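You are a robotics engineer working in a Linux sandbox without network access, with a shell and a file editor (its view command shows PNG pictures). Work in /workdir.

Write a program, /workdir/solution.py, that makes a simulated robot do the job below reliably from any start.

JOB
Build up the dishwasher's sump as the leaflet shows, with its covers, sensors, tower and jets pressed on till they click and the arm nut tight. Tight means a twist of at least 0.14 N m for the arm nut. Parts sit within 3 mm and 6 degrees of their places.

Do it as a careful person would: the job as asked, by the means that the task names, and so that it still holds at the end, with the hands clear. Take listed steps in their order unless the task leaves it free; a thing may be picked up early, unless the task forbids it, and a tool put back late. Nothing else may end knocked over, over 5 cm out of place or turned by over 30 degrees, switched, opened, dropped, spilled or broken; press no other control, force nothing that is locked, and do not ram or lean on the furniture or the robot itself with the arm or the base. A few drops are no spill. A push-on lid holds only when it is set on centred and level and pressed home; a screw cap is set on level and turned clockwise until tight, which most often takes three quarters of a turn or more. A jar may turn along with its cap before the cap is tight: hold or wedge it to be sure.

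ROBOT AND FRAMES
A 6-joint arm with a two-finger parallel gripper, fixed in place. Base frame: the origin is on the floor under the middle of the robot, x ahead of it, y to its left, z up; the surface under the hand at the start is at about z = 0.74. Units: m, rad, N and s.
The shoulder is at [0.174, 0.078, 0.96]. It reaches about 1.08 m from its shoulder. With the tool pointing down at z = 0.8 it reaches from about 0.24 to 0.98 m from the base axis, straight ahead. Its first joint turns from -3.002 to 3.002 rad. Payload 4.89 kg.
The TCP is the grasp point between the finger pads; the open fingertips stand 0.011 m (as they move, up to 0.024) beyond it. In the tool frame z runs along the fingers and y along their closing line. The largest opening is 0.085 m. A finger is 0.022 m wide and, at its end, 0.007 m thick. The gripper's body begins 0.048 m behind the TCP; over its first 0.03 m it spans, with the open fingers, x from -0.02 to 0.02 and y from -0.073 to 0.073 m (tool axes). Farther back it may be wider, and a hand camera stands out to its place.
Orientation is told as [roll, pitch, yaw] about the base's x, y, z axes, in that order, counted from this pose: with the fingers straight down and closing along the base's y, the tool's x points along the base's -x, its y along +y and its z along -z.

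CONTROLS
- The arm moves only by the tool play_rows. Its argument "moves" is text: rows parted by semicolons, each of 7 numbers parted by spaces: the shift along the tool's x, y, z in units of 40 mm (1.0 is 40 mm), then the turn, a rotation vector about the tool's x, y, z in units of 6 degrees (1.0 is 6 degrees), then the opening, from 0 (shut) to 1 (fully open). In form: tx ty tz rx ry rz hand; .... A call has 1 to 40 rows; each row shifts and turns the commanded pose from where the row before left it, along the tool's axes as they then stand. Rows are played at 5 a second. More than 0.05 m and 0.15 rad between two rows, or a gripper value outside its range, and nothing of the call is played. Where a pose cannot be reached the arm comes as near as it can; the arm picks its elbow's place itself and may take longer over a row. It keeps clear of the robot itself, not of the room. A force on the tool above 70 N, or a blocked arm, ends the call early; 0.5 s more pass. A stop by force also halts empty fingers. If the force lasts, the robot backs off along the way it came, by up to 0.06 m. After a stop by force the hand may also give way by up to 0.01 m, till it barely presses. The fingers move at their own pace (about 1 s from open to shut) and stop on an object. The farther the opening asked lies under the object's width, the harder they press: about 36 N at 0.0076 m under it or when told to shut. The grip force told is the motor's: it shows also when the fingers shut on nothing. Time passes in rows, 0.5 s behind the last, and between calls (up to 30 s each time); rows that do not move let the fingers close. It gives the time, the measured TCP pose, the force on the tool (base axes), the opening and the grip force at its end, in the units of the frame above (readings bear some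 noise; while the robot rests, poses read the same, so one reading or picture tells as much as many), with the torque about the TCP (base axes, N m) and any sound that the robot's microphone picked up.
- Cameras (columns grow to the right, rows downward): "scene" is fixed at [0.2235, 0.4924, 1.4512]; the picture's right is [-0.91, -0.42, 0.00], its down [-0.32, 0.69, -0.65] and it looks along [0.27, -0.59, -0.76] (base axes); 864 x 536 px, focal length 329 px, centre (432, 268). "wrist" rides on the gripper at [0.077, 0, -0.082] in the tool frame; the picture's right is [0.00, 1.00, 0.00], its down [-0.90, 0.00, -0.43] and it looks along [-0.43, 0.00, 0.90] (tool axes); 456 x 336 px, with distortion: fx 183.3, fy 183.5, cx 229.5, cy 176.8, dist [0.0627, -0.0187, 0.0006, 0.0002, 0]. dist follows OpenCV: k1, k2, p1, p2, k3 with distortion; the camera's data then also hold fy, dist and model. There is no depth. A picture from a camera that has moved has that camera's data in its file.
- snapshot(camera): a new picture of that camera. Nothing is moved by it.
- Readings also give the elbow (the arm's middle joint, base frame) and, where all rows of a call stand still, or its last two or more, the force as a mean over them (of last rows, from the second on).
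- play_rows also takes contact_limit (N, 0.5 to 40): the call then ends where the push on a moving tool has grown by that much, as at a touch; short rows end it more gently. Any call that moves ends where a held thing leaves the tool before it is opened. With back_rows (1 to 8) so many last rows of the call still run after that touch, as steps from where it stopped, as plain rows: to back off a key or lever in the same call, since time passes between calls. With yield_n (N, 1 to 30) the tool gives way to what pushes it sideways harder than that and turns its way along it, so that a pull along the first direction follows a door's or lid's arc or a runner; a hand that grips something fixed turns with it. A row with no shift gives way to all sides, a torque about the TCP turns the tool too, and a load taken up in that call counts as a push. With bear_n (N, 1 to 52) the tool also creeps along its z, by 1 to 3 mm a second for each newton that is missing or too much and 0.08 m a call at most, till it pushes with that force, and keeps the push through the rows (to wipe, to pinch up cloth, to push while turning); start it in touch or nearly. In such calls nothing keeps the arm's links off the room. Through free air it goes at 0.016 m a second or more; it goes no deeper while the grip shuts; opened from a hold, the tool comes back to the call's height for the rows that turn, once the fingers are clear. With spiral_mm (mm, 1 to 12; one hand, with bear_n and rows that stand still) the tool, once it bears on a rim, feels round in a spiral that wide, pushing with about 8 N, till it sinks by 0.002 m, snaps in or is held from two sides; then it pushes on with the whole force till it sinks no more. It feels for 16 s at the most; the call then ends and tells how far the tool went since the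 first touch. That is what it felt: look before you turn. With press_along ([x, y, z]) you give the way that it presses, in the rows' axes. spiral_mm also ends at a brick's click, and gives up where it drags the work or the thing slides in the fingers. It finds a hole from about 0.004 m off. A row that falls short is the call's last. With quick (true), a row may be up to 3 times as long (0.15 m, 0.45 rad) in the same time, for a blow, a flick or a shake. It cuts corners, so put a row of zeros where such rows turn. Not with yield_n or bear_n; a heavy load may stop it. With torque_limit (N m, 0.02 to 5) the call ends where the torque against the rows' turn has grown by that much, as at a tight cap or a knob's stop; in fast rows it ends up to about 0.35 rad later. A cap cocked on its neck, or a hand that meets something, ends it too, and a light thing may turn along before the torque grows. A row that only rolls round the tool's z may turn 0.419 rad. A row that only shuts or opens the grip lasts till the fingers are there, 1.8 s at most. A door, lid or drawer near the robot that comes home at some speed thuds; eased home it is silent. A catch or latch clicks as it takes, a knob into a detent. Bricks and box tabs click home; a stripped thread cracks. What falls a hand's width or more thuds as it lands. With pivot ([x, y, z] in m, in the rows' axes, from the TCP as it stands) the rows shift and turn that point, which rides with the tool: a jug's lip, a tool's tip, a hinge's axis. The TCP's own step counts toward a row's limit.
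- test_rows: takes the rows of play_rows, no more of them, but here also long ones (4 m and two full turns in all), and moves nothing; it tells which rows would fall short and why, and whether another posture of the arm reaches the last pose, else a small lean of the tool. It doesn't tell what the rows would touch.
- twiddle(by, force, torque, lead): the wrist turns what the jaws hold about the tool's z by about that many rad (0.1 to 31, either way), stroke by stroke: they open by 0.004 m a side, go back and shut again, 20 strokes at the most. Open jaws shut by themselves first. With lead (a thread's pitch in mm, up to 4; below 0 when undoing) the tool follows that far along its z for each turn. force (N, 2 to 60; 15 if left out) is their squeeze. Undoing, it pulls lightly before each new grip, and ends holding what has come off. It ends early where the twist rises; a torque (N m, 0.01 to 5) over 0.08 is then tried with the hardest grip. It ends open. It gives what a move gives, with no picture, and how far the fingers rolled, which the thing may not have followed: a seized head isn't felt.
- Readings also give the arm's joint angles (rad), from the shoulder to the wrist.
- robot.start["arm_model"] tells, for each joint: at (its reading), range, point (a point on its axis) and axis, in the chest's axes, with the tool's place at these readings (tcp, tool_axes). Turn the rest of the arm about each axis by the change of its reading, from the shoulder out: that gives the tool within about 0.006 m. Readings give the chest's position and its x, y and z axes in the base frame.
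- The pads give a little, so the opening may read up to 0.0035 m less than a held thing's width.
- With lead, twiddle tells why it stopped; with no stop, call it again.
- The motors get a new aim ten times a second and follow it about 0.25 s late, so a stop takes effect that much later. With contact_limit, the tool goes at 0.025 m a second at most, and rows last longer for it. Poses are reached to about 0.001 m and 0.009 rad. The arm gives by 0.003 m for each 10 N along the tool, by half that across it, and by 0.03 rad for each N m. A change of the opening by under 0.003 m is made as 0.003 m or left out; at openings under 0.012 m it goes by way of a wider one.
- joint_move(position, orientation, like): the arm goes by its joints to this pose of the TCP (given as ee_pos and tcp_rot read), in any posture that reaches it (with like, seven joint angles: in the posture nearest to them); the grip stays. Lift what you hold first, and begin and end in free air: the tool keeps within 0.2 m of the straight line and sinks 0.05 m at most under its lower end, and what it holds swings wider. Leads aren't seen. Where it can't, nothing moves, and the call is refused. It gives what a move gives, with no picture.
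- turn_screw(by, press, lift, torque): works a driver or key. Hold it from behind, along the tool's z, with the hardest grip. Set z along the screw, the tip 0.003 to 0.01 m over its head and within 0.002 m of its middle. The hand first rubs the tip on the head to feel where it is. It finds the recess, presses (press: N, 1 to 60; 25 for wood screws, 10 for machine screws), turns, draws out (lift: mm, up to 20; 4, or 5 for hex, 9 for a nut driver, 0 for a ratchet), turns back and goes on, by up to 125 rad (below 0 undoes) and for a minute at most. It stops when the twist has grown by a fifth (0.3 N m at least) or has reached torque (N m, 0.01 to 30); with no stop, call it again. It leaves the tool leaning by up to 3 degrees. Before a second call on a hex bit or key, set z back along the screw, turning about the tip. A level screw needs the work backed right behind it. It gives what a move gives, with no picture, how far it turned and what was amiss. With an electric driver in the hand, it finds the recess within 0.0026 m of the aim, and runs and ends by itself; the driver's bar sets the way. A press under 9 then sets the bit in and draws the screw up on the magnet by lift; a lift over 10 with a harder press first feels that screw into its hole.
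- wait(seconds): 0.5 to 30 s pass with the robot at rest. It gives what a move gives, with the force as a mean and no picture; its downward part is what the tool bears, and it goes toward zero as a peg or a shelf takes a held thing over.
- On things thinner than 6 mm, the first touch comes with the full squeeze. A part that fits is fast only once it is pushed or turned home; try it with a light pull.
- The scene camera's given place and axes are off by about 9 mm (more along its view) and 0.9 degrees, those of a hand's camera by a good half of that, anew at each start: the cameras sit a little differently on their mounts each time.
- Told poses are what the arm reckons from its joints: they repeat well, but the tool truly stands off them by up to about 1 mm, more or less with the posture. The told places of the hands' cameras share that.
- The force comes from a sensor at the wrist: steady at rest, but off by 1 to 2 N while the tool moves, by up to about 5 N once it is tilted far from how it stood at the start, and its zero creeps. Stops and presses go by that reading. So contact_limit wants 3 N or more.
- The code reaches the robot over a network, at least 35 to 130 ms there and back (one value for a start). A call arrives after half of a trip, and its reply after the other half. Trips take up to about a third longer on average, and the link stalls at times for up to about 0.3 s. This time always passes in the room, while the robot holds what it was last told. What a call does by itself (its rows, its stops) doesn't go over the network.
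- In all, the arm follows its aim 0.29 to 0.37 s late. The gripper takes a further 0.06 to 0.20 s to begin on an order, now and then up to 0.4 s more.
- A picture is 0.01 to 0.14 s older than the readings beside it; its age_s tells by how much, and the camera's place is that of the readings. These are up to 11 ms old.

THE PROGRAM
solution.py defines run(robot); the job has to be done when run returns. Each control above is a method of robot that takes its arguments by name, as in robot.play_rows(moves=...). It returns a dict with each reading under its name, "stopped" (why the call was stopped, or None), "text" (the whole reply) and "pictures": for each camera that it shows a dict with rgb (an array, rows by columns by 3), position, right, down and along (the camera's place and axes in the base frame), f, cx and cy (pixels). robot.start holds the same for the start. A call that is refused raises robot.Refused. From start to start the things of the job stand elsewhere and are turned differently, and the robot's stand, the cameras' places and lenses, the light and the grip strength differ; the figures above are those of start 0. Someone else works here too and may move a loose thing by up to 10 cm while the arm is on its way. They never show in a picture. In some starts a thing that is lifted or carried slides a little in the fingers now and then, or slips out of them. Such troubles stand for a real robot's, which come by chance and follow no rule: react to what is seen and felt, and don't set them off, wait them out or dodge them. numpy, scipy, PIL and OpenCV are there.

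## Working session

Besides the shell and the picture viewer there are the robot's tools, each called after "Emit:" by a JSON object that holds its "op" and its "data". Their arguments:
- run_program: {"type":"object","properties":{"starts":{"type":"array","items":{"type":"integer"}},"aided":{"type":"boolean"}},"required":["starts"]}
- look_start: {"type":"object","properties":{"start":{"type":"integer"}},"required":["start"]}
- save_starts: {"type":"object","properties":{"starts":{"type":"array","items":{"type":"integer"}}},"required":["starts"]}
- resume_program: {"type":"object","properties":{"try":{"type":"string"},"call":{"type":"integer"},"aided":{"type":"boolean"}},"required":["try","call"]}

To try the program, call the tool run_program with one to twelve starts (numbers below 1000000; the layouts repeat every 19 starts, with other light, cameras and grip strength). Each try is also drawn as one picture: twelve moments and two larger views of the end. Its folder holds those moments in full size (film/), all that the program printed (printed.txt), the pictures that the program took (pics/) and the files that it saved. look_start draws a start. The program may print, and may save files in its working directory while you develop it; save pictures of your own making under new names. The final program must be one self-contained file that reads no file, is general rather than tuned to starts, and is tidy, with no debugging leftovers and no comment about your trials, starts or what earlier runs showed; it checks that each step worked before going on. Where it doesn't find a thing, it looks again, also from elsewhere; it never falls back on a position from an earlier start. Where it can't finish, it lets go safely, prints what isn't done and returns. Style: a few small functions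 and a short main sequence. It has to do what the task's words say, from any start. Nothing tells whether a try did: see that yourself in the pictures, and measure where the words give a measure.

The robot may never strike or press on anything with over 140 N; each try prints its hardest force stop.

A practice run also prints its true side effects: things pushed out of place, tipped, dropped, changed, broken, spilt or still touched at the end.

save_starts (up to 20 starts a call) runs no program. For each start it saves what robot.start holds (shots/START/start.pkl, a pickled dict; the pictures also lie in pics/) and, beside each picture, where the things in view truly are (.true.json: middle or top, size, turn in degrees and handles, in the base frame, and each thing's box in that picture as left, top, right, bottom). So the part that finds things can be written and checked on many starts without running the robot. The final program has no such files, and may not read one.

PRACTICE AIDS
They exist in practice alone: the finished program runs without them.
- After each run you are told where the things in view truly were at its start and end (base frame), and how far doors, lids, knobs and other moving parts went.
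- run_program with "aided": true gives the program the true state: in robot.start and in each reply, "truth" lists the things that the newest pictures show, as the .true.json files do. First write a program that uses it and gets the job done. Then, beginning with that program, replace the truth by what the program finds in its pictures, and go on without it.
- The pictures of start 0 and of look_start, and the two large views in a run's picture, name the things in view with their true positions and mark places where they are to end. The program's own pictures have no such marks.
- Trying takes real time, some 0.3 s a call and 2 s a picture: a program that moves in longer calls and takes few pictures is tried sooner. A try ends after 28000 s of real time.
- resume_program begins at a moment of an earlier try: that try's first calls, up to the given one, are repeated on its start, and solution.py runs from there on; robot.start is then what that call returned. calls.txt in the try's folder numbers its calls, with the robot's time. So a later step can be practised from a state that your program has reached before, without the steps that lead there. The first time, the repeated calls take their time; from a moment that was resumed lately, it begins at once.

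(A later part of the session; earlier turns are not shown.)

```bash
cd /workdir; cmp solution.py tmp/solution_run032.py && echo "solution = run032"; for d in runs/038_*; do echo -n "${d:14} "; grep -m3 "seated arm nut" $d/log.txt | cut -c18- | tr '\n' '|' | sed 's/  */ /g'; echo; done; n=$(grep -n "hold arm nut" runs/038_start134/log.txt | head -1 | cut -d: -f1); tail -n +$n runs/038_start134/log.txt | sed 's/ t[0-9]* w[0-9]*//; s/  */ /g' | cut -c1-120 | head -34; grep -h "close arm nut" runs/038_start13[24]/log.txt | awk '$4>0.45' | cut -c16-75 | head -12
```

```text
solution = run032
124 0.45 [0.4 0.2 0. ] 0|0.41 [ 0.4 -1.6 -0. ] 0|0.47 [ 0.2 -1.8 -0. ] 0|
125 0.47 [-0.2 -0. 0. ] 0|0.45 [ 0.3 -1.4 -0. ] 0|0.48 [-0.2 -1.4 0. ] 0|
127 0.41 [-0.6 0.1 0. ] 0|0.38 [-0.2 -0.6 0. ] 0|0.39 [-0.3 -0.9 0. ] 0|
128 0.49 [ 1. 0.3 -0. ] 0|0.42 [ 0.3 -0.6 0. ] 0|0.45 [ 0.5 -1.5 -0. ] 0|
129 0.35 [-0.6 -0.1 0. ] 0|0.37 [-0.6 -0.7 0. ] 0|0.37 [-0.8 -0.7 -0. ] 0|
130 0.37 [-0.3 -0.5 -0. ] 0|0.39 [-0.5 -1. -0. ] 0|0.41 [-0.4 -1.4 -0. ] 0|
132 0.44 [-0.9 -0.6 0. ] 0|
133 0.33 [-0.7 -0.2 0. ] 0|0.35 [-1. -0.9 -0. ] 0|0.4 [-1. -1.4 -0. ] 0|
134 0.37 [-0.7 -0. -0. ] 0|0.08 [ 1.4 1.5 -0. ] 0|
135 0.37 [-1. -0.4 0. ] 0|0.41 [-0.3 -1. -0. ] 0|0.39 [-0.3 -0.5 -0. ] 0|
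 hold arm nut 0.3 0.3 0 0
 sump 0.33 [-0. -0.5] -0.13
 #78 play n2 p(742.2 282.5 159.5) y155 l-0 F[0.2, -0.2, -1.2] T0.000 g30.0/61 
 #79 play n7 p(742.3 283.1 148.4) y155 l-0 F[0.2, 0.8, -0.9] T-0.010 g29.6/60 
 miss [ 0.3 -0.2]
 #80 play n1 p(742.3 283.2 148.4) y155 l-0 F[0.4, -0.5, -0.7] T0.000 g36.4/0 
 #81 play n3 p(742.2 283.1 172.6) y155 l-0 F[0.8, -0.2, -1.3] T0.010 g36.4/0 
 #82 snapshot
 seated arm nut 0.37 [-0.7 -0. -0. ] 0
 #83 play n5 p(742.4 282.9 146.6) y155 l-0 F[0.7, -0.6, -0.9] T0.010 g36.4/0 
 #84 play n1 p(742.7 283.3 147.4) y155 l0 F[0.7, 1.8, 1.1] T0.010 g29.6/61 
 #85 play n3 p(742.8 283.4 152.8) y155 l0 F[0.2, -0.6, -1.3] T-0.010 g29.6/60 
 #86 play n2 p(743.0 284.1 152.8) y155 l0 F[0.4, -0.7, -1.2] T-0.010 g29.6/61 
 #87 play n4 p(743.1 283.9 148.2) y155 l0 F[-0.5, -1.5, -1.3] T0.000 g29.6/61 
 #88 play n1 p(743.1 283.9 148.2) y155 l0 F[0.0, -0.4, -0.8] T0.000 g36.4/0 
 #89 snapshot
 X trial 1.0 0.7 [ 0.1 -0.7 -0.8] [ 0.1 -0.7] nut [-743. -283. -128.] -1 tower 0.0 -1 pops 0 0 0 [ 0.2 -0.6 -1.3]
 #90 play n3 p(743.3 283.9 171.4) y155 l0 F[0.7, -0.1, -1.0] T-0.010 g36.4/0 
 #91 snapshot
 X fell (array([0., 0., 0.]), -1)
 #92 play n2 p(742.7 283.0 171.0) y150 l0 F[0.5, -0.3, -0.9] T-0.010 g45.6/0 
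 #93 snapshot
 #94 play n10 p(742.6 282.9 171.0) y80 l0 F[0.7, -0.3, -0.7] T-0.010 g45.6/0 
 #95 snapshot
 close arm nut 0.61 [742.7 284. 120. ] -85.1 0 shift [ 0.1 1.1 -0.5]
 #96 play n2 p(742.5 284.2 170.0) y75 l0 F[0.6, -0.4, -0.9] T-0.010 g45.6/0 
 grip arm nut [742.7 284. 146.3 75. 0. ] 43 True [743. 283. 147. 155. 0.] [ 0. 0. 26.3] 0
 #97 play n1 p(742.8 284.0 170.3) y75 l-0 F[0.0, -0.4, -0.9] T0.000 g42.3/0 
 #98 play n7 {'contact_limit': 6} p(743.0 284.2 146.7) y75 l-0 F[0.5, -0.2, -0.6] T0.010 g42.3/0 
 #99 play n1 p(742.4 284.3 146.6) y75 l-0 F[-2.1, -0.1, 0.1] T-0.010 g29.1/61 
 #100 play n14 p(742.7 283.4 159.3) y155 l-0 F[0.3, -0.4, -0.6] T0.000 g29.1/61 
 #101 snapshot
 hold arm nut 0.32 0.32 0 0
 sump 0.34 [0.3 0.4] 0.01
 0.61 [643.2 528.1   4. ] -0.0 0 shift [ 0.7 -0.2  0. ]
 0.53 [691.  322.8 126.2] -19.7 48 shift [ -3.6 -11.8   3.2]
 0.49 [943.5 202.5  17.7] 0.6 62 shift [ 26.9 -21.5 -17. ]
 0.52 [669.6 239.5  24.3] 158.0 23 shift [ 3.   0.3 -6.9]
 0.52 [667.4 241.7  29.1] -176.0 25 shift [-2.2  0.8  4.7]
 0.54 [667.8 241.5  28.9] -153.9 27 shift [ 0.2 -0.2 -0.3]
 0.54 [667.8 241.4  28.3] -176.7 26 shift [ 0.1 -0.  -0.5]
 0.55 [667.8 240.1  28.5] 178.8 24 shift [ 0.1 -0.1  0.3]
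 0.56 [667.9 240.2  27.7] -178.6 24 shift [ 0.2 -0.4 -0.7]
 0.52 [667.6 241.3  29.1] -176.8 26 shift [-0.4  0.4  1.3]
 0.52 [667.8 241.6  28.9] -152.8 27 shift [ 0.1  0.2 -0.3]
 0.53 [667.5 241.3  29.3] -175.9 27 shift [-0.3 -0.2  0.4]
```

```bash
cd /workdir; cat build.sh; cat src/3_arm.py; grep -n "def approach" -A60 src/5_cell.py src/6_steps.py src/4_plan.py | head -120
```

```text
#!/bin/sh
cd /workdir
cat src/0_head.py src/1_shapes.py src/1b_parts.py src/2_vision.py src/2b_search.py src/3_arm.py src/4_plan.py src/5_cell.py src/6_steps.py > tmp/all.py
if [ "$1" = final ]; then grep -v '# dev$' tmp/all.py > solution.py; else cat tmp/all.py $1 src/dev.py > solution.py; fi
python -m py_compile solution.py && wc -l solution.py

# ---------------------------------------------------------------- arm

def posture(pose):
    """How far the arm is stretched (1 is the most that is used), its first and last joint, and its wrist's housings."""
    tool = hand_frame(pose)
    along = tool[:3, 2]
    wrist = tool[:3, 3] - 242 * along - SHOULDER
    first = np.arctan2(wrist[1], wrist[0]) - np.arcsin(134 / np.hypot(*wrist[:2]))
    side = np.array([-np.sin(first), np.cos(first), 0])
    out = np.array([-along[2] * side[1], along[2] * side[0], along[0] * side[1] - along[1] * side[0]])
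    out = out / np.linalg.norm(out) if len(pose) == 5 else np.array([0, 0, -1.0])
    last = np.arctan2(out @ tool[:3, 1], -out @ tool[:3, 0])
    housings = np.array([wrist, wrist - 100 * out, wrist - 100 * out - 134 * side])
    return np.linalg.norm(housings[2]) / 803, np.degrees(first), np.degrees(last), housings + SHOULDER


def fifth_joint(pose):
    return 90.0 if len(pose) == 5 else wrap(pose[3] + pose[5] - posture(pose)[1] - 90)


def reachable(pose):
    stretch, _, last, _ = posture(pose)
    return stretch <= 1 and abs(last) <= 166 and (len(pose) == 5 or 25 < abs(fifth_joint(pose)) < 145)


def within_reach(pose):
    """The pose, drawn towards the robot as far as the arm needs it."""
    pose = np.array(pose, float)
    while posture(pose)[0] > 1.005:
        pose[:2] *= 0.997
    return pose


class Arm:
    def __init__(self, robot):
        self.robot = robot
        self.opening, self.clicked, self.popped = FULL_GAP, False, False
        self.read(robot.start)
        self.aim, self.unloaded = self.tool, self.force

    def read(self, reply):
        self.tool = np.eye(4)
        self.tool[:3, :3] = Rotation.from_euler("xyz", reply["tcp_rot"]).as_matrix() * (-1, 1, -1)
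        self.tool[:3, 3] = np.array(reply["ee_pos"]) * 1000 - TABLE
        self.pose = pose_of(self.tool)
        self.gap = reply["finger_gap"] * 1000
        self.force = np.array(reply["force"])
        self.joints = np.degrees(reply["joint angles"])
        self.stopped = reply["stopped"]
        heard = reply["text"].partition("heard")[2]
        self.popped |= "pop" in heard
        self.clicked = "snap" in heard or "click" in heard or self.clicked and "pop" not in heard

    def play(self, rows, **options):
        """Plays rows of (shift in mm, turn in degrees, opening in mm); tells whether all were played."""
        gripping = self.gap > self.opening + 1.5
        for batch in (np.array(rows[i:i + 40], float) for i in range(0, len(rows), 40)):
            moves = ";".join(" ".join(f"{value:.5f}" for value in row) for row in batch / ROW_UNITS)
            self.read(self.robot.play_rows(moves=moves, **options))
            for row in batch:
                self.aim = self.aim @ nudged(np.eye(4), row[:6])
            if self.stopped or "bear_n" in options:
                self.aim = self.tool
            if gripping and self.stopped and "left the tool" in self.stopped:
                raise Trouble("it slipped out of the fingers")
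            if self.stopped:
                return False
        return True

    def rows_through(self, legs):
        """Rows along straight legs (pose, mm a row), turning the way that the last joint allows."""
        rows, tool, start, roll = [], self.aim, pose_of(self.aim), self.joints[0] - self.joints[-1]
        for pose, step in legs:
            _, first, last, _ = posture(pose)
            way = pose - start
            way[3] = first - last - roll + wrap(way[3] - (first - last - roll))
            count = int(max(1, np.ceil(np.linalg.norm(way[:3]) / step), np.ceil(np.hypot(*way[3:]) / 8.2)))
            for i in range(1, count + 1):
                between = hand_frame(within_reach(start + way * i / count))
                rows.append([*change_between(tool, between), self.opening])
                tool = between
            start, roll = pose, first - last
        return rows

    def move(self, *legs):
        """Moves through free air and comes to rest. The aim is drawn towards the readings, which wander round it."""
        while not self.play(self.rows_through(legs) + [self.row()]):
            if "left the tool" not in self.stopped:
                raise Trouble(f"a move ended early: {self.stopped}")
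        self.aim = self.aim @ nudged(np.eye(4), 0.3 * change_between(self.aim, self.tool))
        self.unloaded = self.force

    def swing(self, pose):
        """Goes by the joints to the pose, or just under it. On its side, the hand keeps its wrist's housings on top."""
        _, first, last, _ = posture(pose)
        second, third = self.joints[[1, 3]]
        like = np.radians([first, second, 0, third, second + third - 90 * (len(pose) > 5), fifth_joint(pose), last])
        turn = Rotation.from_matrix(hand_frame(pose)[:3, :3] * (-1, 1, -1)).as_euler("xyz").tolist()
        for drop in range(0, 45, 5):
            tool = hand_frame(raised(pose, pose[2] - drop))
            position = ((tool[:3, 3] + TABLE) / 1000).tolist()
            with suppress(self.robot.Refused):
                self.read(self.robot.joint_move(position=position, orientation=turn, like=like.tolist()))
                print("  swung", drop, self.joints.round(), change_between(tool, self.tool).round(1))  # dev
                self.aim = tool
                return
        raise Trouble("the arm finds no way to turn the hand over")

    def glide(self, pose, step, **options):
        """Goes straight to a pose that is turned as the hand is; tells whether it got there."""
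        way = change_between(self.aim, hand_frame(pose))
        count = int(np.linalg.norm(way[:3]) / step) + 1
        return self.play([[*way / count, self.opening]] * count + [self.row()], **options)

    def row(self, shift=(0, 0, 0), roll=0.0):
        return [*shift @ self.tool[:3, :3], 0, 0, roll, self.opening]

    def centre_over(self, pose):
        """Takes out the millimetre by which a move may have missed the pose."""
        for _ in range(5):
            miss = pose[:2] - self.pose[:2]
            print("  miss", miss.round(1))  # dev
            if np.hypot(*miss) < 0.4 or self.popped or self.clicked:
                break
            self.play([self.row((*0.8 * miss, 0)), self.row()])

    def feel_down(self, pose, force=5.0):
        """Goes straight over the pose and slowly down to it; tells whether it touched something on the way."""
        legs = [(raised(pose, max(self.pose[2] - 1, pose[2])), 4), (pose, 4)]
        touched = not self.play(self.rows_through(legs), contact_limit=force)
        if touched and "row's line" in self.stopped:
            self.aim = hand_frame(raised(pose, self.pose[2]))
        return touched

    def load(self):
        return self.force - self.unloaded

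    def sink(self, depth):
        """The shift that goes this much deeper into a contact without the arm's give pushing it outwards."""
        return -depth * np.array([*0.06 * self.pose[:2] / np.hypot(*self.pose[:2]), 1])

    def bear(self, push):
        """Takes one step towards pressing straight down with that force."""
        load = self.load()
        shift = load * (GIVE[0], GIVE[0], 0) + self.sink(min(push - load[2], 13) * GIVE[1])
        return self.play([self.row(shift / 3)] * 3)

    def creep(self, push):
        """Goes down in small steps until it bears with about that small force."""
        for _ in range(9):
            if self.load()[2] < push - 1.2:
                self.bear(push)

    def press(self, push):
        """Presses down until that force is reached or something clicks, then eases off."""
        for _ in range(7):
            if self.clicked or self.load()[2] > push - 3 or not self.bear(push):
                break
        self.ease()

    def ease(self):
        if np.linalg.norm(self.load()) > 5:
            self.bear(2)

    def grip(self, opening):
        self.opening = float(np.clip(opening, 0, FULL_GAP))
        self.play([self.row()])
src/6_steps.py:106:def approach(cell, part, avoid):
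src/6_steps.py-107-    """Hovers over the part until it is seen lying still under the hand; returns the grip for it."""
src/6_steps.py-108-    for attempt in range(9):
src/6_steps.py-109-        if part.place is None or attempt == 5:
src/6_steps.py-110-            hunt(cell, part, part.astray if attempt < 5 else ())
src/6_steps.py-111-        grip = plan(cell, part, avoid) if tilt(part.place) < 20 else None
src/6_steps.py-112-        cell.arm.opening = max(grip.opening, 45) if grip else FULL_GAP
src/6_steps.py-113-        hover(cell, part, for_viewing(grip.pose if grip else np.array([*middle(part), 35, 0])))
src/6_steps.py-114-        if look_closely(cell, part):
src/6_steps.py-115-            grip = plan(cell, part, avoid)
src/6_steps.py-116-            if not grip:
src/6_steps.py-117-                raise Trouble("the hand has no room to take it")
src/6_steps.py-118-            hover(cell, part, grip.pose)
src/6_steps.py-119-            return grip
src/6_steps.py-120-    raise Trouble("it does not stay where it was seen")
src/6_steps.py-121-
src/6_steps.py-122-
src/6_steps.py-123-def holds(arm, part):
src/6_steps.py-124-    return -4.2 < arm.gap - part.grip.width < 2.5
src/6_steps.py-125-
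src/6_steps.py-126-
src/6_steps.py-127-def squeeze(arm, part):
src/6_steps.py-128-    arm.grip(part.grip.width - (12 if part.clicks or part.name == NUT or part.wide else 6))
src/6_steps.py-129-
src/6_steps.py-130-
src/6_steps.py-131-def take(cell, part, grip):
src/6_steps.py-132-    arm, part.grip = cell.arm, grip
src/6_steps.py-133-    if arm.opening != grip.opening:
src/6_steps.py-134-        arm.grip(grip.opening)
src/6_steps.py-135-    for force in (6, 8):
src/6_steps.py-136-        if not arm.feel_down(grip.pose, force) or arm.pose[2] < grip.pose[2] + 2:
src/6_steps.py-137-            break
src/6_steps.py-138-    else:
src/6_steps.py-139-        raise Trouble("the fingers met something on the way down")
src/6_steps.py-140-    squeeze(arm, part)
src/6_steps.py-141-    if not holds(arm, part):
src/6_steps.py-142-        raise Trouble("the fingers did not get hold of it")
src/6_steps.py-143-    cell.held = part
src/6_steps.py-144-    grip.hold[:3, 3] += (grip.pose[:3] - arm.pose[:3]) @ arm.tool[:3, :3] * (1, 0, 1)
src/6_steps.py-145-
src/6_steps.py-146-
src/6_steps.py-147-def let_go(cell, part):
src/6_steps.py-148-    """Opens the fingers a little and draws them up off the part."""
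src/6_steps.py-149-    arm = cell.arm
src/6_steps.py-150-    part.place, cell.held = arm.tool @ part.grip.hold, None
src/6_steps.py-151-    arm.ease()
src/6_steps.py-152-    arm.grip(part.grip.width + 7)
src/6_steps.py-153-    arm.move((clear_above(cell, part, arm.pose), SLOW))
src/6_steps.py-154-
src/6_steps.py-155-
src/6_steps.py-156-# ---------------------------------------------------------------- fitting a part
src/6_steps.py-157-
src/6_steps.py-158-def assembly(cell):
src/6_steps.py-159-    """The shape of the sump with all that is on it."""
src/6_steps.py-160-    prisms, holes = [cell.sump.shape.prisms], [cell.sump.shape.holes]
src/6_steps.py-161-    for part in cell.parts:
src/6_steps.py-162-        if part.fitted:
src/6_steps.py-163-            x, y, z = part.seat
src/6_steps.py-164-            prisms.append(part.shape.prisms + (z, z, 0, x, y, 0, 0, 0))
src/6_steps.py-165-            holes.append(part.shape.holes + (z, z, 0, x, y, 0, 0, 0))
src/6_steps.py-166-    return Shape(np.vstack(prisms), np.vstack(holes))
```

```bash
cd /workdir; cat src/6_steps.py
```

```text
# ---------------------------------------------------------------- taking a part

def hunt(cell, part, near):
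    """Looks for a part that is not where it was: first round that point, if there is one, then all over the table."""
    box = cell.box()
    if len(near):
        views = [cell.look_at(near[0] - 40, near[1] + y, 0, 170) for y in (-50, 50)]
        if cell.identify(views, part, np.clip(np.add.outer((-170, 170), near), *box), POOR_MATCH + 0.05):
            return
    stops = product(box[0, 0] + np.array([110, 290]), np.linspace(*box[:, 1] + (130, -130), 5))
    views = [cell.look_at(x, y, 0, 190) for x, y in stops]
    if not cell.identify(views, part, box):
        part.astray = tuple(near if len(near) else box.mean(0))
        raise Trouble("it is nowhere to be seen")


def spots_for(cell, part, pitch=0.0):
    """The roomiest places near the part, on the bare table in front of the trays, with its axis at that pitch."""
    (front, right), (_, left) = cell.box()
    things, places = cell.standing(part), []
    for x, y in product((front + 40, front), np.arange(right + 240, left - 240, 50)):
        turns = [centred(part, frame(yaw=yaw, pitch=pitch), np.array([x, y, 0])) for yaw in range(0, 360, 45)]
        turns = [frame(z=-carry(turn, part.shape.corners)[:, 2].min()) @ turn for turn in turns
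                 if not part.wide or abs(turn[0, 0]) < 0.1]
        rim = carry(turns[0], part.shape.corners)
        room = min(thing.shape.distance(carry(np.linalg.inv(thing.place), rim)).min() for thing in things)
        places.append((np.hypot(*middle(part)[:2] - (x, y)) + 50 * max(45 - room, 0), turns))
    return [turn for _, turns in sorted(places, key=lambda found: found[0])[:2] for turn in turns]


def goals_for(cell, part):
    """Where the part may go next, as (cost, place, home): its seat, or else a spot where it comes to lie better."""
    goals = [(0, cell.seat_of(part, turn), True) for turn in range(0, 360, part.period or 15)]
    righting = min(0.7 * np.degrees(np.arctan2(part.shape.prisms[0, 2], part.shape.middle[2])), 60)
    pitches = [(ASIDE + 15, pitch) for pitch, _ in part.shape.rests() if pitch < 120] + [(ASIDE + 8, righting)]
    fallen = tilt(part.place) > 20 and not part.wide
    pitches = [(ASIDE, 0)] + [(cost, sign * pitch) for cost, pitch in pitches for sign in (1, -1) if fallen]
    return goals + [(cost, place, False) for cost, pitch in pitches for place in spots_for(cell, part, pitch)]


def plan(cell, part, avoid):
    return choose_grip(part, cell.arm, cell.standing(part) + [cell.leaflet], goals_for(cell, part), avoid)


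def mistaken(cell, views, part, score):
    """Whether a loose look-alike fits the part's place better; if so, the two change places."""
    for other in cell.parts:
        alike = other.colour == part.colour and other.shape is not part.shape
        if alike and not (other.fitted or other.wide or part.wide):
            rival, place = best_fit(views, other, frame(*middle(part)), cell.ground(), 8)
            if rival > max(score + 0.04, 0.45):
                print("  mistaken", part.name, other.name, round(score, 2), round(rival, 2))  # dev
                part.place, other.place, part.astray = other.place, place, ()
                return True
    return False


def look_closely(cell, part):
    """Corrects the places of the part and its neighbours from above; tells whether it was still where it had been."""
    arm, near = cell.arm, middle(part)
    views, guess = [cell.look()], frame(*near, np.degrees(np.arctan2(*part.place[1::-1, 0])))
    fits = best_fit(views, part, guess, cell.ground(), 12, enough=0.7), snug(views, part, [part.place], [], 4)
    score, place = best_of(fits)
    if part.astray or score > POOR_MATCH and tilt(place) > 20:
        hover(cell, part, for_viewing(np.array([*near, arm.pose[3] - 70 * np.sign(arm.pose[3] + 0.1), 0])))
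        views.append(cell.look())
        score, place = best_fit(views, part, guess, cell.ground(), 12, enough=0.7)
    place = right_way_round(views, part, place)
    print("  close", part.name, round(score, 2), place[:3, 3].round(1), round(heading(place), 1), round(tilt(place)), "shift", (middle(part, place) - middle(part)).round(1))  # dev
    part.place, part.astray = place, part.astray and tuple(near[:2])
    if mistaken(cell, views, part, score):
        return False
    doubtful = score < POOR_MATCH + 0.15 * bool(part.astray)
    if doubtful and not cell.identify(views, part, np.clip([near[:2] - 130, near[:2] + 130], *cell.box())):
        hunt(cell, part, near[:2])
        return False
    for other in cell.standing(part):
        if other.seat and not other.fitted and np.linalg.norm(middle(other) - near) < 70:
            better = refine(views, other.shape, other.place, SLIDE)
            other.place = better if match(views, other, better) > CLEAR_MATCH else other.place
    return np.linalg.norm(middle(part) - near) < 3.5


def for_viewing(pose):
    """The pose with the camera no lower than the reach asks."""
    poses = [np.array([*pose[:4], lean]) for lean in np.linspace(max(pose[4], 0), pose[4], 5)]
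    return next(filter(reachable, poses), pose)


def clear_above(cell, part, pose):
    """The pose, raised till the fingers can open and shut freely over the part."""
    pose = raised(pose, top_of(part) + 35 + 0.1 * abs(pose[4]))
    while min(clearance(cell.standing(), pose, gap) for gap in (20, 45, 65, 85)) < 5:
        pose[2] += 4
    return pose


def hover(cell, part, pose):
    pose = clear_above(cell, part, pose)
    if apart(pose, cell.arm.pose).max() > 4:
        cell.travel(pose)


def approach(cell, part, avoid):
    """Hovers over the part until it is seen lying still under the hand; returns the grip for it."""
    for attempt in range(9):
        if part.place is None or attempt == 5:
            hunt(cell, part, part.astray if attempt < 5 else ())
        grip = plan(cell, part, avoid) if tilt(part.place) < 20 else None
        cell.arm.opening = max(grip.opening, 45) if grip else FULL_GAP
        hover(cell, part, for_viewing(grip.pose if grip else np.array([*middle(part), 35, 0])))
        if look_closely(cell, part):
            grip = plan(cell, part, avoid)
            if not grip:
                raise Trouble("the hand has no room to take it")
            hover(cell, part, grip.pose)
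            return grip
    raise Trouble("it does not stay where it was seen")


def holds(arm, part):
    return -4.2 < arm.gap - part.grip.width < 2.5


def squeeze(arm, part):
    arm.grip(part.grip.width - (12 if part.clicks or part.name == NUT or part.wide else 6))


def take(cell, part, grip):
    arm, part.grip = cell.arm, grip
    if arm.opening != grip.opening:
        arm.grip(grip.opening)
    for force in (6, 8):
        if not arm.feel_down(grip.pose, force) or arm.pose[2] < grip.pose[2] + 2:
            break
    else:
        raise Trouble("the fingers met something on the way down")
    squeeze(arm, part)
    if not holds(arm, part):
        raise Trouble("the fingers did not get hold of it")
    cell.held = part
    grip.hold[:3, 3] += (grip.pose[:3] - arm.pose[:3]) @ arm.tool[:3, :3] * (1, 0, 1)


def let_go(cell, part):
    """Opens the fingers a little and draws them up off the part."""
    arm = cell.arm
    part.place, cell.held = arm.tool @ part.grip.hold, None
    arm.ease()
    arm.grip(part.grip.width + 7)
    arm.move((clear_above(cell, part, arm.pose), SLOW))


# ---------------------------------------------------------------- fitting a part

def assembly(cell):
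    """The shape of the sump with all that is on it."""
    prisms, holes = [cell.sump.shape.prisms], [cell.sump.shape.holes]
    for part in cell.parts:
        if part.fitted:
            x, y, z = part.seat
            prisms.append(part.shape.prisms + (z, z, 0, x, y, 0, 0, 0))
            holes.append(part.shape.holes + (z, z, 0, x, y, 0, 0, 0))
    return Shape(np.vstack(prisms), np.vstack(holes))


def refit_sump(cell, view):
    """Corrects the place of the sump and of all on it; returns the change."""
    built = replace(cell.sump, shape=assembly(cell))
    place = refine([view], built.shape, scan([view], built, built.place, 4, 1)[1], SLIDE_AND_TURN)
    score = agreement([view], built.shape, place)[0]
    print("  sump", round(score, 2), (place[:2, 3] - built.place[:2, 3]).round(1), round(heading(place) - heading(built.place), 2))  # dev
    if score < 0.22:
        moved = find_sump([view], built, place[:2, 3])
        place = moved if agreement([view], built.shape, moved)[0] > score else place
    change = place @ np.linalg.inv(built.place)
    for thing in [cell.sump] + [part for part in cell.parts if part.fitted]:
        thing.place = change @ thing.place
    return change


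def check_hold(cell, view):
    """Sees whether the part is still in the fingers, and how far it has slid down in them."""
    arm, part = cell.arm, cell.held
    if not holds(arm, part):
        raise Trouble("it slipped out of the fingers")
    place = arm.tool @ part.grip.hold
    seen = scan([view], part, frame(z=-7) @ place, 8, 1, np.eye(3)[2:])[1]
    if agreement([view], part.shape, seen)[0] > agreement([view], part.shape, place)[0] + 0.1:
        part.grip.sag = max(place[2, 3] - seen[2, 3], 0)
    print("  hold", part.name, round(agreement([view], part.shape, place)[0], 2), round(agreement([view], part.shape, seen)[0], 2), round(place[2, 3] - seen[2, 3]), round(part.grip.sag))  # dev
    view.cover(carry(frame(z=-part.grip.sag) @ place, part.shape.corners))


def bring_over_seat(cell, part, goal):
    """Carries the part over its seat and finds that anew; returns the seat's place."""
    for _ in range(3):
        cell.travel(for_viewing(pose_of(goal @ np.linalg.inv(part.grip.hold))))
        view, before = cell.look(), goal
        check_hold(cell, view)
        goal = refit_sump(cell, view) @ goal
        if part.name in JETS:
            refit_spray_arm(cell, view)
            goal[:2, 3] = cell.seat_of(part)[:2, 3]
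        if np.linalg.norm(goal[:3, 3] - before[:3, 3]) < 6:
            return goal
    raise Trouble("the sump does not stay where it was seen")


def lower(cell, part, goal):
    """Lowers the held part onto the goal by touch, trying round about where it catches on a rim."""
    arm = cell.arm
    pose, guided = pose_of(goal @ np.linalg.inv(part.grip.hold)), part.entry - goal[2, 3]
    if abs(pose[4] - arm.pose[4]) > 3:
        cell.travel(pose)
    bottom = pose[2] + (-3 if part.clicks else 0.7)
    pose[2] += part.grip.sag
    height = pose[2] + guided + 5
    for shift in ROUND_ABOUT:
        aim = np.array([*carry(frame(*pose[:4]), np.array([*shift, 0])), *pose[3:]])
        arm.move(*[(raised(arm.pose, height), SLOW)] * int(arm.pose[2] < height), (raised(aim, height), SLOW))
        for force in (5, 8, 12):
            touched = arm.feel_down(raised(aim, bottom), force)
            print("  lowered", part.name, shift, force, round(arm.pose[2] - pose[2], 1))  # dev
            if not touched or arm.pose[2] < pose[2] + 2.2:
                break
        if part.clicks and arm.pose[2] < pose[2] + guided - 1:
            arm.press(25)
        if part.clicks and arm.clicked or arm.pose[2] < pose[2] + np.clip(guided - 3, 7, 11.5):
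            return
        height = arm.pose[2] + 3.5
    raise Trouble("it does not go down into its place")


def perch(cell, part, goal):
    """Eases the held part onto its stud so lightly that the tower under it stays latched."""
    arm, pose = cell.arm, pose_of(frame(*part.bias) @ goal @ np.linalg.inv(part.grip.hold))
    arm.move((raised(pose, pose[2] + part.grip.sag + 13), SLOW))
    arm.move((raised(pose, pose[2] + part.grip.sag + (2 if part.name == NUT else 4)), 2))
    arm.centre_over(pose)


def point_at(cell, things, point, height):
    """Brings the shut fingers so high over the point, turned clear of the things; returns the pose that touches it."""
    arm = cell.arm
    turns = product((0, -12), wrap(arm.pose[3] + np.arange(0, 360, 15)))
    poses = [np.array([*point + (0, 0, finger_reach(0)), yaw, lean]) for lean, yaw in turns]
    pose = min(filter(reachable, poses),
               key=lambda pose: tightness(clearance(things, pose, 0)) + apart(pose, arm.pose)[3] / 200 - pose[4])
    arm.opening, arm.clicked = 0, False
    cell.travel(raised(pose, pose[2] + height))
    return pose


def push_home(cell, part):
    """Presses on the top of the part, or of what is on it, with the shut fingers; tells whether it clicked."""
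    arm, nut = cell.arm, cell.part(NUT)
    cap = nut if part.name == TOWER and nut.fitted else part
    pose = point_at(cell, cell.standing(cap), np.array([*cap.place[:2, 3], top_of(cap)]), 14)
    arm.feel_down(raised(pose, pose[2] - 4))
    if arm.pose[2] > pose[2] - 3.5:
        arm.press(53)
    print("  pushed", part.name, round(arm.pose[2] - pose[2], 1), arm.clicked)  # dev
    arm.move((clear_above(cell, cap, pose), SLOW))
    return arm.clicked


def pat_level(cell, screen):
    """Pats down that end of the screen which may hang on the tower; tells whether it then lies at its height."""
    arm = cell.arm
    pose = point_at(cell, cell.standing(screen), carry(screen.place, np.array([73, 0, 2])), 45)
    for force in (4, 6, 9, 12):
        arm.feel_down(raised(pose, pose[2] - 1), force)
        height = arm.pose[2] - pose[2]
        print("  patted", force, round(height, 1), arm.load().round(1), round(clearance(cell.standing(screen), pose, 0), 1))  # dev
        if height < 1.5:
            break
    arm.move((clear_above(cell, cell.part(TOWER), pose), 2 * SLOW))
    return height < 2


def mend(cell):
    """Presses home again what was heard to pop off: the tower first, then the parts nearest to the hand."""
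    arm = cell.arm
    for _ in range(3):
        if arm.popped:
            suspects = [part for part in cell.parts if part.fitted and part.clicks and part.name not in JETS]
            suspects.sort(key=lambda part: np.linalg.norm(middle(part) - arm.pose[:3]) * (part.name != TOWER))
            arm.popped = False
            any(push_home(cell, part) for part in suspects[:1 if cell.part(TOWER).fitted else 2])


def stalls(arm):
    """Turns the nut on under a firm push; tells whether it stops the hand with well over the twist that is asked."""
    for limit in (0.22, 0.26):
        for push in (15, 28, 41, 47):
            arm.bear(push)
        turned_on = arm.play([arm.row(roll=8)] * 5, bear_n=48, torque_limit=limit)
        print("  X tight", limit, turned_on, arm.load().round(1), arm.popped)  # dev
        if turned_on or "torque" not in arm.stopped:
            arm.bear(20)
            arm.ease()
            return False
    return True


def tighten(cell):
    """Spins the nut tight under the fingertips, as a grip would lever the tower off. One off the thread is loose."""
    arm, nut = cell.arm, cell.part(NUT)
    reach, push, sunk = finger_reach(12) + nut.shape.height, 6, np.inf
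    pose = np.array([*nut.place[:2, 3], nut.place[2, 3] + reach + 15, 0, 0])
    pose[3], arm.opening = posture(pose)[1] + 160, 12
    cell.travel(pose)
    for _ in range(18):
        arm.move((raised(pose, nut.place[2, 3] + reach + 2.5), 3))
        arm.creep(4)
        run_down = sunk < 0.6 and nut.place[2, 3] < 113
        tight = run_down and stalls(arm)
        if not run_down:
            arm.play([arm.row(roll=23)] * 13, bear_n=push)
        sunk = nut.place[2, 3] + reach - arm.pose[2]
        nut.place[2, 3] -= sunk
        nut.fitted = sunk < 4.5 and (push < 20 or nut.place[2, 3] < 118)
        push = min(push + 3 * (sunk < 0.6), 20)
        print("  X spin", round(nut.place[2, 3], 1), arm.load().round(1), push, arm.popped)  # dev
        if tight or not nut.fitted:
            nut.place[2, 3], nut.astray = max(nut.place[2, 3], 110), tuple(pose[:2])
            return arm.move((clear_above(cell, nut, arm.pose), SLOW))
        arm.play([arm.row((0, 0, 5)), arm.row()] + [arm.row(roll=-23)] * int((arm.joints[-1] + 165) // 23))
    raise Failure("the nut does not come tight")


def refit_spray_arm(cell, view):
    """Sees how far the spray arm is turned against the sump, and takes the jets on it along."""
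    spinner = cell.part(SPRAY_ARM)
    turns = np.arange(-90, 90, 1.5)
    tries = {turn: scan([view], spinner, cell.seat_of(spinner, cell.skew + turn), 2, 1) for turn in turns}
    likeliest = max(tries, key=lambda turn: tries[turn][0] - 0.045 * (abs(turn) > 6))
    place = refine([view], spinner.shape, tries[likeliest][1], SLIDE_AND_TURN)
    cell.skew += wrap(heading(place) - heading(cell.sump.place) - cell.skew, 180)
    print("  skew", round(cell.skew, 2), round(agreement([view], spinner.shape, place)[0], 2), (place[:2, 3] - cell.sump.place[:2, 3]).round(1))  # dev
    spinner.place = cell.seat_of(spinner, cell.skew)
    for jet in cell.parts:
        if jet.name in JETS and jet.place is not None and jet.place[2, 3] > 100 and jet is not cell.held:
            jet.place = cell.seat_of(jet)


def astride(cell, skew, z, turn):
    """The hand's pose astride that blade of the spray arm which has free room below it."""
    place = cell.sump.place @ frame(yaw=wrap(skew, 180)) @ frame(90, 0, z)
    return np.array([*place[:3, 3], wrap(heading(place) + turn), 0])


def turn_spray_arm(cell, goal):
    """Leads the spray arm round to that turn against the sump, with the fingers loosely round a blade."""
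    arm, aim, ends = cell.arm, goal, (cell.skew, goal)
    turn = min((0, 180), key=lambda turn: max(abs(posture(astride(cell, skew, 113, turn))[2]) for skew in ends))
    for attempt in range(5):
        arm.opening = 50
        cell.travel(astride(cell, cell.skew, 170, turn))
        view = cell.look()
        refit_sump(cell, view)
        refit_spray_arm(cell, view)
        off = wrap(cell.skew - goal, 180)
        if abs(off) < 1 + 0.2 * attempt:
            return
        aim -= 0.7 * off * (attempt > 0 and abs(off) < 3)
        path = np.linspace(wrap(cell.skew, 180), aim, 8)
        arm.move((astride(cell, path[0], 150, turn), FAST), (astride(cell, path[0], 135, turn), SLOW))
        if not arm.feel_down(astride(cell, path[0], 116, turn), 4):
            arm.grip(33)
            arm.move(*[(astride(cell, skew, 116, turn), 5) for skew in path[1:]])
            arm.grip(28)
            arm.grip(45)
            cell.skew += goal - path[0]
        arm.move((raised(arm.pose, 160), 2 * SLOW))
    raise Trouble("the spray arm does not stay as it is turned")


def backed(pose, way):
    return np.array([*carry(hand_frame(pose), np.array([0, 0, -way])), *pose[3:]])


def pinch_plan(cell, jet):
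    """A turn of the spray arm, and a pose of the hand on its side with the jet and the blade between the pads."""
    things = [thing for thing in cell.standing(jet) if thing.name not in (SPRAY_ARM, *JETS) or not thing.fitted]
    now = wrap(cell.skew, 180)

    def crowding(skew, slant, roll):
        tip = cell.sump.place @ frame(yaw=cell.skew + skew - now) @ frame(*jet.seat)
        inward = heading(tip) + 180 * (jet.seat[0] > 0)
        pose = backed(np.array([*tip[:2, 3], 108, wrap(inward + slant - roll), 0, roll]), 10)
        way = [pose, backed(pose, 25), *(raised(backed(pose, 50), z) for z in (108, 140, 200, 260, 380))]
        if not all(map(reachable, way)):
            return np.inf, None
        room = min(clearance(things + [cell.leaflet], step, PINCH_GAP) for step in way)
        return tightness(room - 3) + abs(fifth_joint(pose) + 70) / 100, (skew, pose)

    options = product((now, *range(-80, 81, 20)), range(-90, 91, 10), (90, -90))
    cost, found = cheapest([(2 * (skew != now) + abs(skew) / 40, skew, *rest) for skew, *rest in options], crowding)
    if cost > 40:
        raise Trouble("the hand has no room to squeeze it on")
    return found


def pinch_home(cell, jet):
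    """Squeezes the jet onto its stud, as a push from above would lever the tower off; tells whether it clicked."""
    arm = cell.arm
    for _ in range(4):
        skew, pose = pinch_plan(cell, jet)
        if abs(wrap(skew - cell.skew, 180)) < 2:
            break
        turn_spray_arm(cell, skew)
    else:
        raise Trouble("the spray arm does not stay as it is turned")
    ready, upright = backed(pose, 50), within_reach([*pose[:2], 380, 0, 0])
    arm.opening, arm.clicked = PINCH_GAP, False
    cell.travel(upright)
    arm.swing(raised(ready, 380))
    if arm.glide(raised(ready, 150), FAST) and arm.glide(ready, SLOW) and arm.glide(pose, 5, contact_limit=4):
        cell.look()  # dev
        zero = arm.force  # dev
        arm.play([[0] * 6 + [gap] for gap in (36, 32, 29, 26, 22, 15, 0, 0, 0)])
        print("X pinch", pose.round(), arm.clicked, arm.popped, round(arm.gap, 1), (arm.force - zero).round(1), round(arm.tool[2, 3], 1))  # dev
        cell.look()  # dev
        arm.grip(PINCH_GAP)
    arm.glide(ready, SLOW)
    arm.glide(raised(ready, 380), FAST)
    arm.swing(upright)
    return arm.clicked


def sits_right(cell, part):
    """Looks whether the part is in its seat and turned the right way."""
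    view, fits = cell.look(), []
    seat = min((cell.seat_of(part, turn) for turn in range(0, 360, part.period or 360)),
               key=lambda seat: abs(wrap(heading(seat) - heading(part.place))))
    for span, penalty in ((1, 0), (10, 0.12)):
        tries = [scan([view], part, turned(seat, yaw), span, 1) for yaw in (range(-15, 16, 3) if part.period else [0])]
        place = refine([view], part.shape, best_of(tries)[1], SLIDE_AND_TURN if part.period else SLIDE)
        fits.append((agreement([view], part.shape, place)[0] - penalty, change_between(seat, place), penalty))
    score, off, wide = best_of(fits)
    print("  seated", part.name, round(score, 2), off[[0, 1, 5]].round(1), wide)  # dev
    there = score > 0.1 and np.hypot(*off[:2]) < (2.4 if wide else 2.9)
    part.place = turned(seat, off[5]) if there else seat @ nudged(np.eye(4), off)
    return there and (abs(off[5]) < 3.5 or part.name == SPRAY_ARM)


def fit(cell, part, goal):
    """Sets the held part into its seat and makes it fast there."""
    arm = cell.arm
    goal = bring_over_seat(cell, part, goal)
    arm.clicked = False
    (perch if part.name in (NUT, *JETS) else lower)(cell, part, goal)
    let_go(cell, part)
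    part.place = goal
    if part.clicks and arm.clicked and not arm.popped:
        part.fitted = True
    else:
        settle(cell, part)


def settle(cell, part):
    """Counts the part as fitted if it is seen in its seat and, where it has to, clicks home there."""
    if not cell.arm.clicked and cell.part(TOWER).fitted and part.name != NUT:
        mend(cell)
    if not sits_right(cell, part):
        away = (part.place - cell.seat_of(part))[:2, 3]
        part.bias = tuple(0.7 * np.array(part.bias) - 0.6 * away / max(np.hypot(*away), 1))
        raise Trouble("it does not sit right")
    if part.clicks and not (pinch_home if part.name in JETS else push_home)(cell, part):
        raise Trouble("it does not click home")
    if part.name == SCREEN and not pat_level(cell, part):
        raise Trouble("it does not lie level")
    part.fitted = True


def set_aside(cell, part, goal):
    """Sets the held part down on the table, where it may tip or roll into a new rest."""
    arm, pose = cell.arm, pose_of(goal @ np.linalg.inv(part.grip.hold))
    cell.travel(pose)
    arm.move((raised(pose, min(pose[2] + 35, arm.pose[2])), SLOW))
    arm.feel_down(raised(pose, pose[2] - 2), 4)
    let_go(cell, part)
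    part.place, part.astray = goal, tuple(middle(part, goal)[:2])


def recover(cell):
    """Gets the hand free and empty after a step that failed."""
    arm, part = cell.arm, cell.held
    arm.ease()
    if part and holds(arm, part):
        part.place = arm.tool @ part.grip.hold
        spot = min(spots_for(cell, part), key=lambda spot: abs(heading(spot @ np.linalg.inv(part.grip.hold))))
        return set_aside(cell, part, spot if part.grip.home else part.grip.goal)
    if part:
        part.place, part.astray, cell.held = None, tuple(arm.pose[:2]), None
    arm.grip(max(arm.opening, arm.gap + 6))
    arm.move((raised(arm.pose, arm.pose[2] + 30), SLOW))


def install(cell, part):
    """Takes the part and fits it, trying anew after whatever goes wrong."""
    avoid, upset = [], False
    for _ in range(12):
        grip = None
        try:
            if upset:
                recover(cell)
            upset = False
            grip = approach(cell, part, avoid)
            print("  grip", part.name, grip.pose.round(1), grip.opening, grip.home, pose_of(grip.goal @ np.linalg.inv(grip.hold)).round(), grip.hold[:3, 3].round(1), round(tilt(grip.goal)))  # dev
            take(cell, part, grip)
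            avoid, grip = [], None
            (fit if part.grip.home else set_aside)(cell, part, part.grip.goal)
        except Trouble as trouble:
            print(f"{part.name}: {trouble}")
            avoid += [grip.pose[3]] if grip else []
            upset, part.astray = True, part.astray if part.place is None else tuple(middle(part)[:2])
        if part.fitted and part.name == NUT:
            persist(cell, tighten)
        if part.fitted:
            return persist(cell, mend)
    raise Failure(f"the {part.name} could not be fitted")


def square_up(cell):
    """Turns the spray arm as the leaflet shows it."""
    turn_spray_arm(cell, 0)
    mend(cell)


def persist(cell, step):
    for _ in range(3):
        try:
            return step(cell)
        except Trouble as trouble:
            print(f"{step.__name__}: {trouble}")
            recover(cell)
    raise Failure(f"the step {step.__name__} did not work out")


def run(robot):
    cell = Cell(robot)
    try:
        persist(cell, survey)
        for part in cell.parts:
            install(cell, part)
            if part.name in (NUT, JETS[-1]):
                persist(cell, square_up)
        print("The sump is built up.")
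    except (Trouble, Failure, robot.Refused) as trouble:
        loose = ", ".join(part.name for part in cell.parts if not part.fitted)
        print(f"Stopped: {trouble}. Not fitted: {loose or 'none'}.")
    with suppress(Trouble, robot.Refused):
        recover(cell)
        cell.arm.move((raised(cell.arm.pose, max(cell.arm.pose[2], 230)), 2 * SLOW))
```

```bash
cd /workdir; nproc; uptime; ls -d */ | head -20; for d in $(ls -d */032_* */037_* 032_* 037_* 2>/dev/null); do echo "$d $(tail -1 $d/calls.txt | cut -c1-50) | $(stat -c %y $d/calls.txt | cut -c12-19) first: $(ls -tr $d/pics | head -1 | xargs -I{} stat -c %y $d/pics/{} | cut -c12-19)"; done; sed -n 1,60p src/0_head.py
```

```text
2
 01:51:05 up 23:22,  0 users,  load average: 0.01, 0.01, 0.03
__pycache__/
pics/
runs/
shots/
src/
start0/
tmp/
runs/032_start112 406 766.8 s play_rows | 00:00:00 first: 00:00:00
runs/032_start113 413 854.2 s play_rows | 00:00:00 first: 00:00:00
runs/032_start114 406 771.8 s play_rows | 00:00:00 first: 00:00:00
runs/032_start115 399 777.9 s play_rows | 00:00:00 first: 00:00:00
runs/032_start116 411 767.3 s play_rows | 00:00:00 first: 00:00:00
runs/032_start117 460 932.7 s play_rows | 00:00:00 first: 00:00:00
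runs/032_start118 402 805.5 s play_rows | 00:00:00 first: 00:00:00
runs/032_start119 426 780.5 s play_rows | 00:00:00 first: 00:00:00
runs/032_start120 452 938.9 s play_rows | 00:00:00 first: 00:00:00
runs/032_start121 434 804.7 s play_rows | 00:00:00 first: 00:00:00
runs/032_start122 409 780.1 s play_rows | 00:00:00 first: 00:00:00
runs/032_start123 423 813.9 s play_rows | 00:00:00 first: 00:00:00
runs/037_start124 403 823.2 s play_rows | 00:00:00 first: 00:00:00
runs/037_start125 415 821.6 s play_rows | 00:00:00 first: 00:00:00
runs/037_start126 414 811.2 s play_rows | 00:00:00 first: 00:00:00
runs/037_start127 423 830.5 s play_rows | 00:00:00 first: 00:00:00
runs/037_start128 397 739.2 s play_rows | 00:00:00 first: 00:00:00
runs/037_start129 422 783.2 s play_rows | 00:00:00 first: 00:00:00
runs/037_start130 420 771.8 s play_rows | 00:00:00 first: 00:00:00
runs/037_start131 434 852.3 s play_rows | 00:00:00 first: 00:00:00
runs/037_start132 461 849.0 s play_rows | 00:00:00 first: 00:00:00
runs/037_start133 445 848.1 s play_rows | 00:00:00 first: 00:00:00
runs/037_start134 482 1041.9 s play_rows | 00:00:00 first: 00:00:00
runs/037_start135 410 764.7 s play_rows | 00:00:00 first: 00:00:00
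"""Builds up the dishwasher sump with the wrist camera and the force sensor.

Lengths are in mm with z counted from the table top, angles in degrees. A hand pose is
(x, y, z, yaw, lean): the closing line stays level, and a positive lean raises the camera.
A sixth number, 90 or -90, rolls the hand onto its side, so that the closing line is upright.
"""
from contextlib import suppress
from dataclasses import dataclass, replace
from functools import cached_property, lru_cache
from itertools import product

import cv2
import numpy as np
from scipy.optimize import least_squares
from scipy.spatial.transform import Rotation

TABLE = np.array([0.0, 0.0, 740.0])
SHOULDER = np.array([60.0, 0.0, 220.0])
GIVE = 0.12, 0.4  # mm that the hand is told to go on into a contact for each N, sideways and downwards
FAST, SLOW = 42.0, 12.0  # mm a row
FULL_GAP, PINCH_GAP = 85.0, 41
ROW_UNITS = 40, 40, 40, 6, 6, 6, FULL_GAP
WOOD = (1.175, 1.0, 0.79)
PROBE, TOWER, SCREEN, SPRAY_ARM, NUT = "heat probe", "spray tower", "flat screen", "spray arm", "arm nut"
JETS = "first end jet", "second end jet"
CUPS = "float stop", "drain cover", "valve cap", NUT, *JETS
CLEAR_MATCH, POOR_MATCH = 0.55, 0.3
ASIDE = 15  # the least cost of a grip that only leads to a spot on the table
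ROUND_ABOUT = [(0, 0), (1.7, 0), (-1.7, 0), (0, 1.6), (0, -1.6), (3.4, 0), (-3.4, 0), (5, 0), (-5, 0)]


class Trouble(Exception):
    """A step did not work out and may be tried anew."""


class Failure(Exception):
    """The job can't be finished."""


# ---------------------------------------------------------------- frames

def frame(x=0.0, y=0.0, z=0.0, yaw=0.0, pitch=0.0):
    c, s, k, t = np.cos(np.radians(yaw)), np.sin(np.radians(yaw)), np.cos(np.radians(pitch)), np.sin(np.radians(pitch))
    return np.array([[c * k, -s, c * t, x], [s * k, c, s * t, y], [-t, 0, k, z], [0, 0, 0, 1]])


def rolled(angle):
    return frame(yaw=-90) @ frame(pitch=angle) @ frame(yaw=90)


def hand_frame(pose):
    tool = frame(*pose[:5]) @ np.diag([-1.0, 1.0, -1.0, 1.0])
    return tool if len(pose) == 5 else tool @ rolled(-pose[5])


def pose_of(tool):
    """The hand pose of a tool frame."""
    yaw = np.degrees(np.arctan2(-tool[0, 1], tool[1, 1]))
    return np.array([*tool[:3, 3], yaw, np.degrees(np.arctan2(tool[2, 0], -tool[2, 2]))])
```

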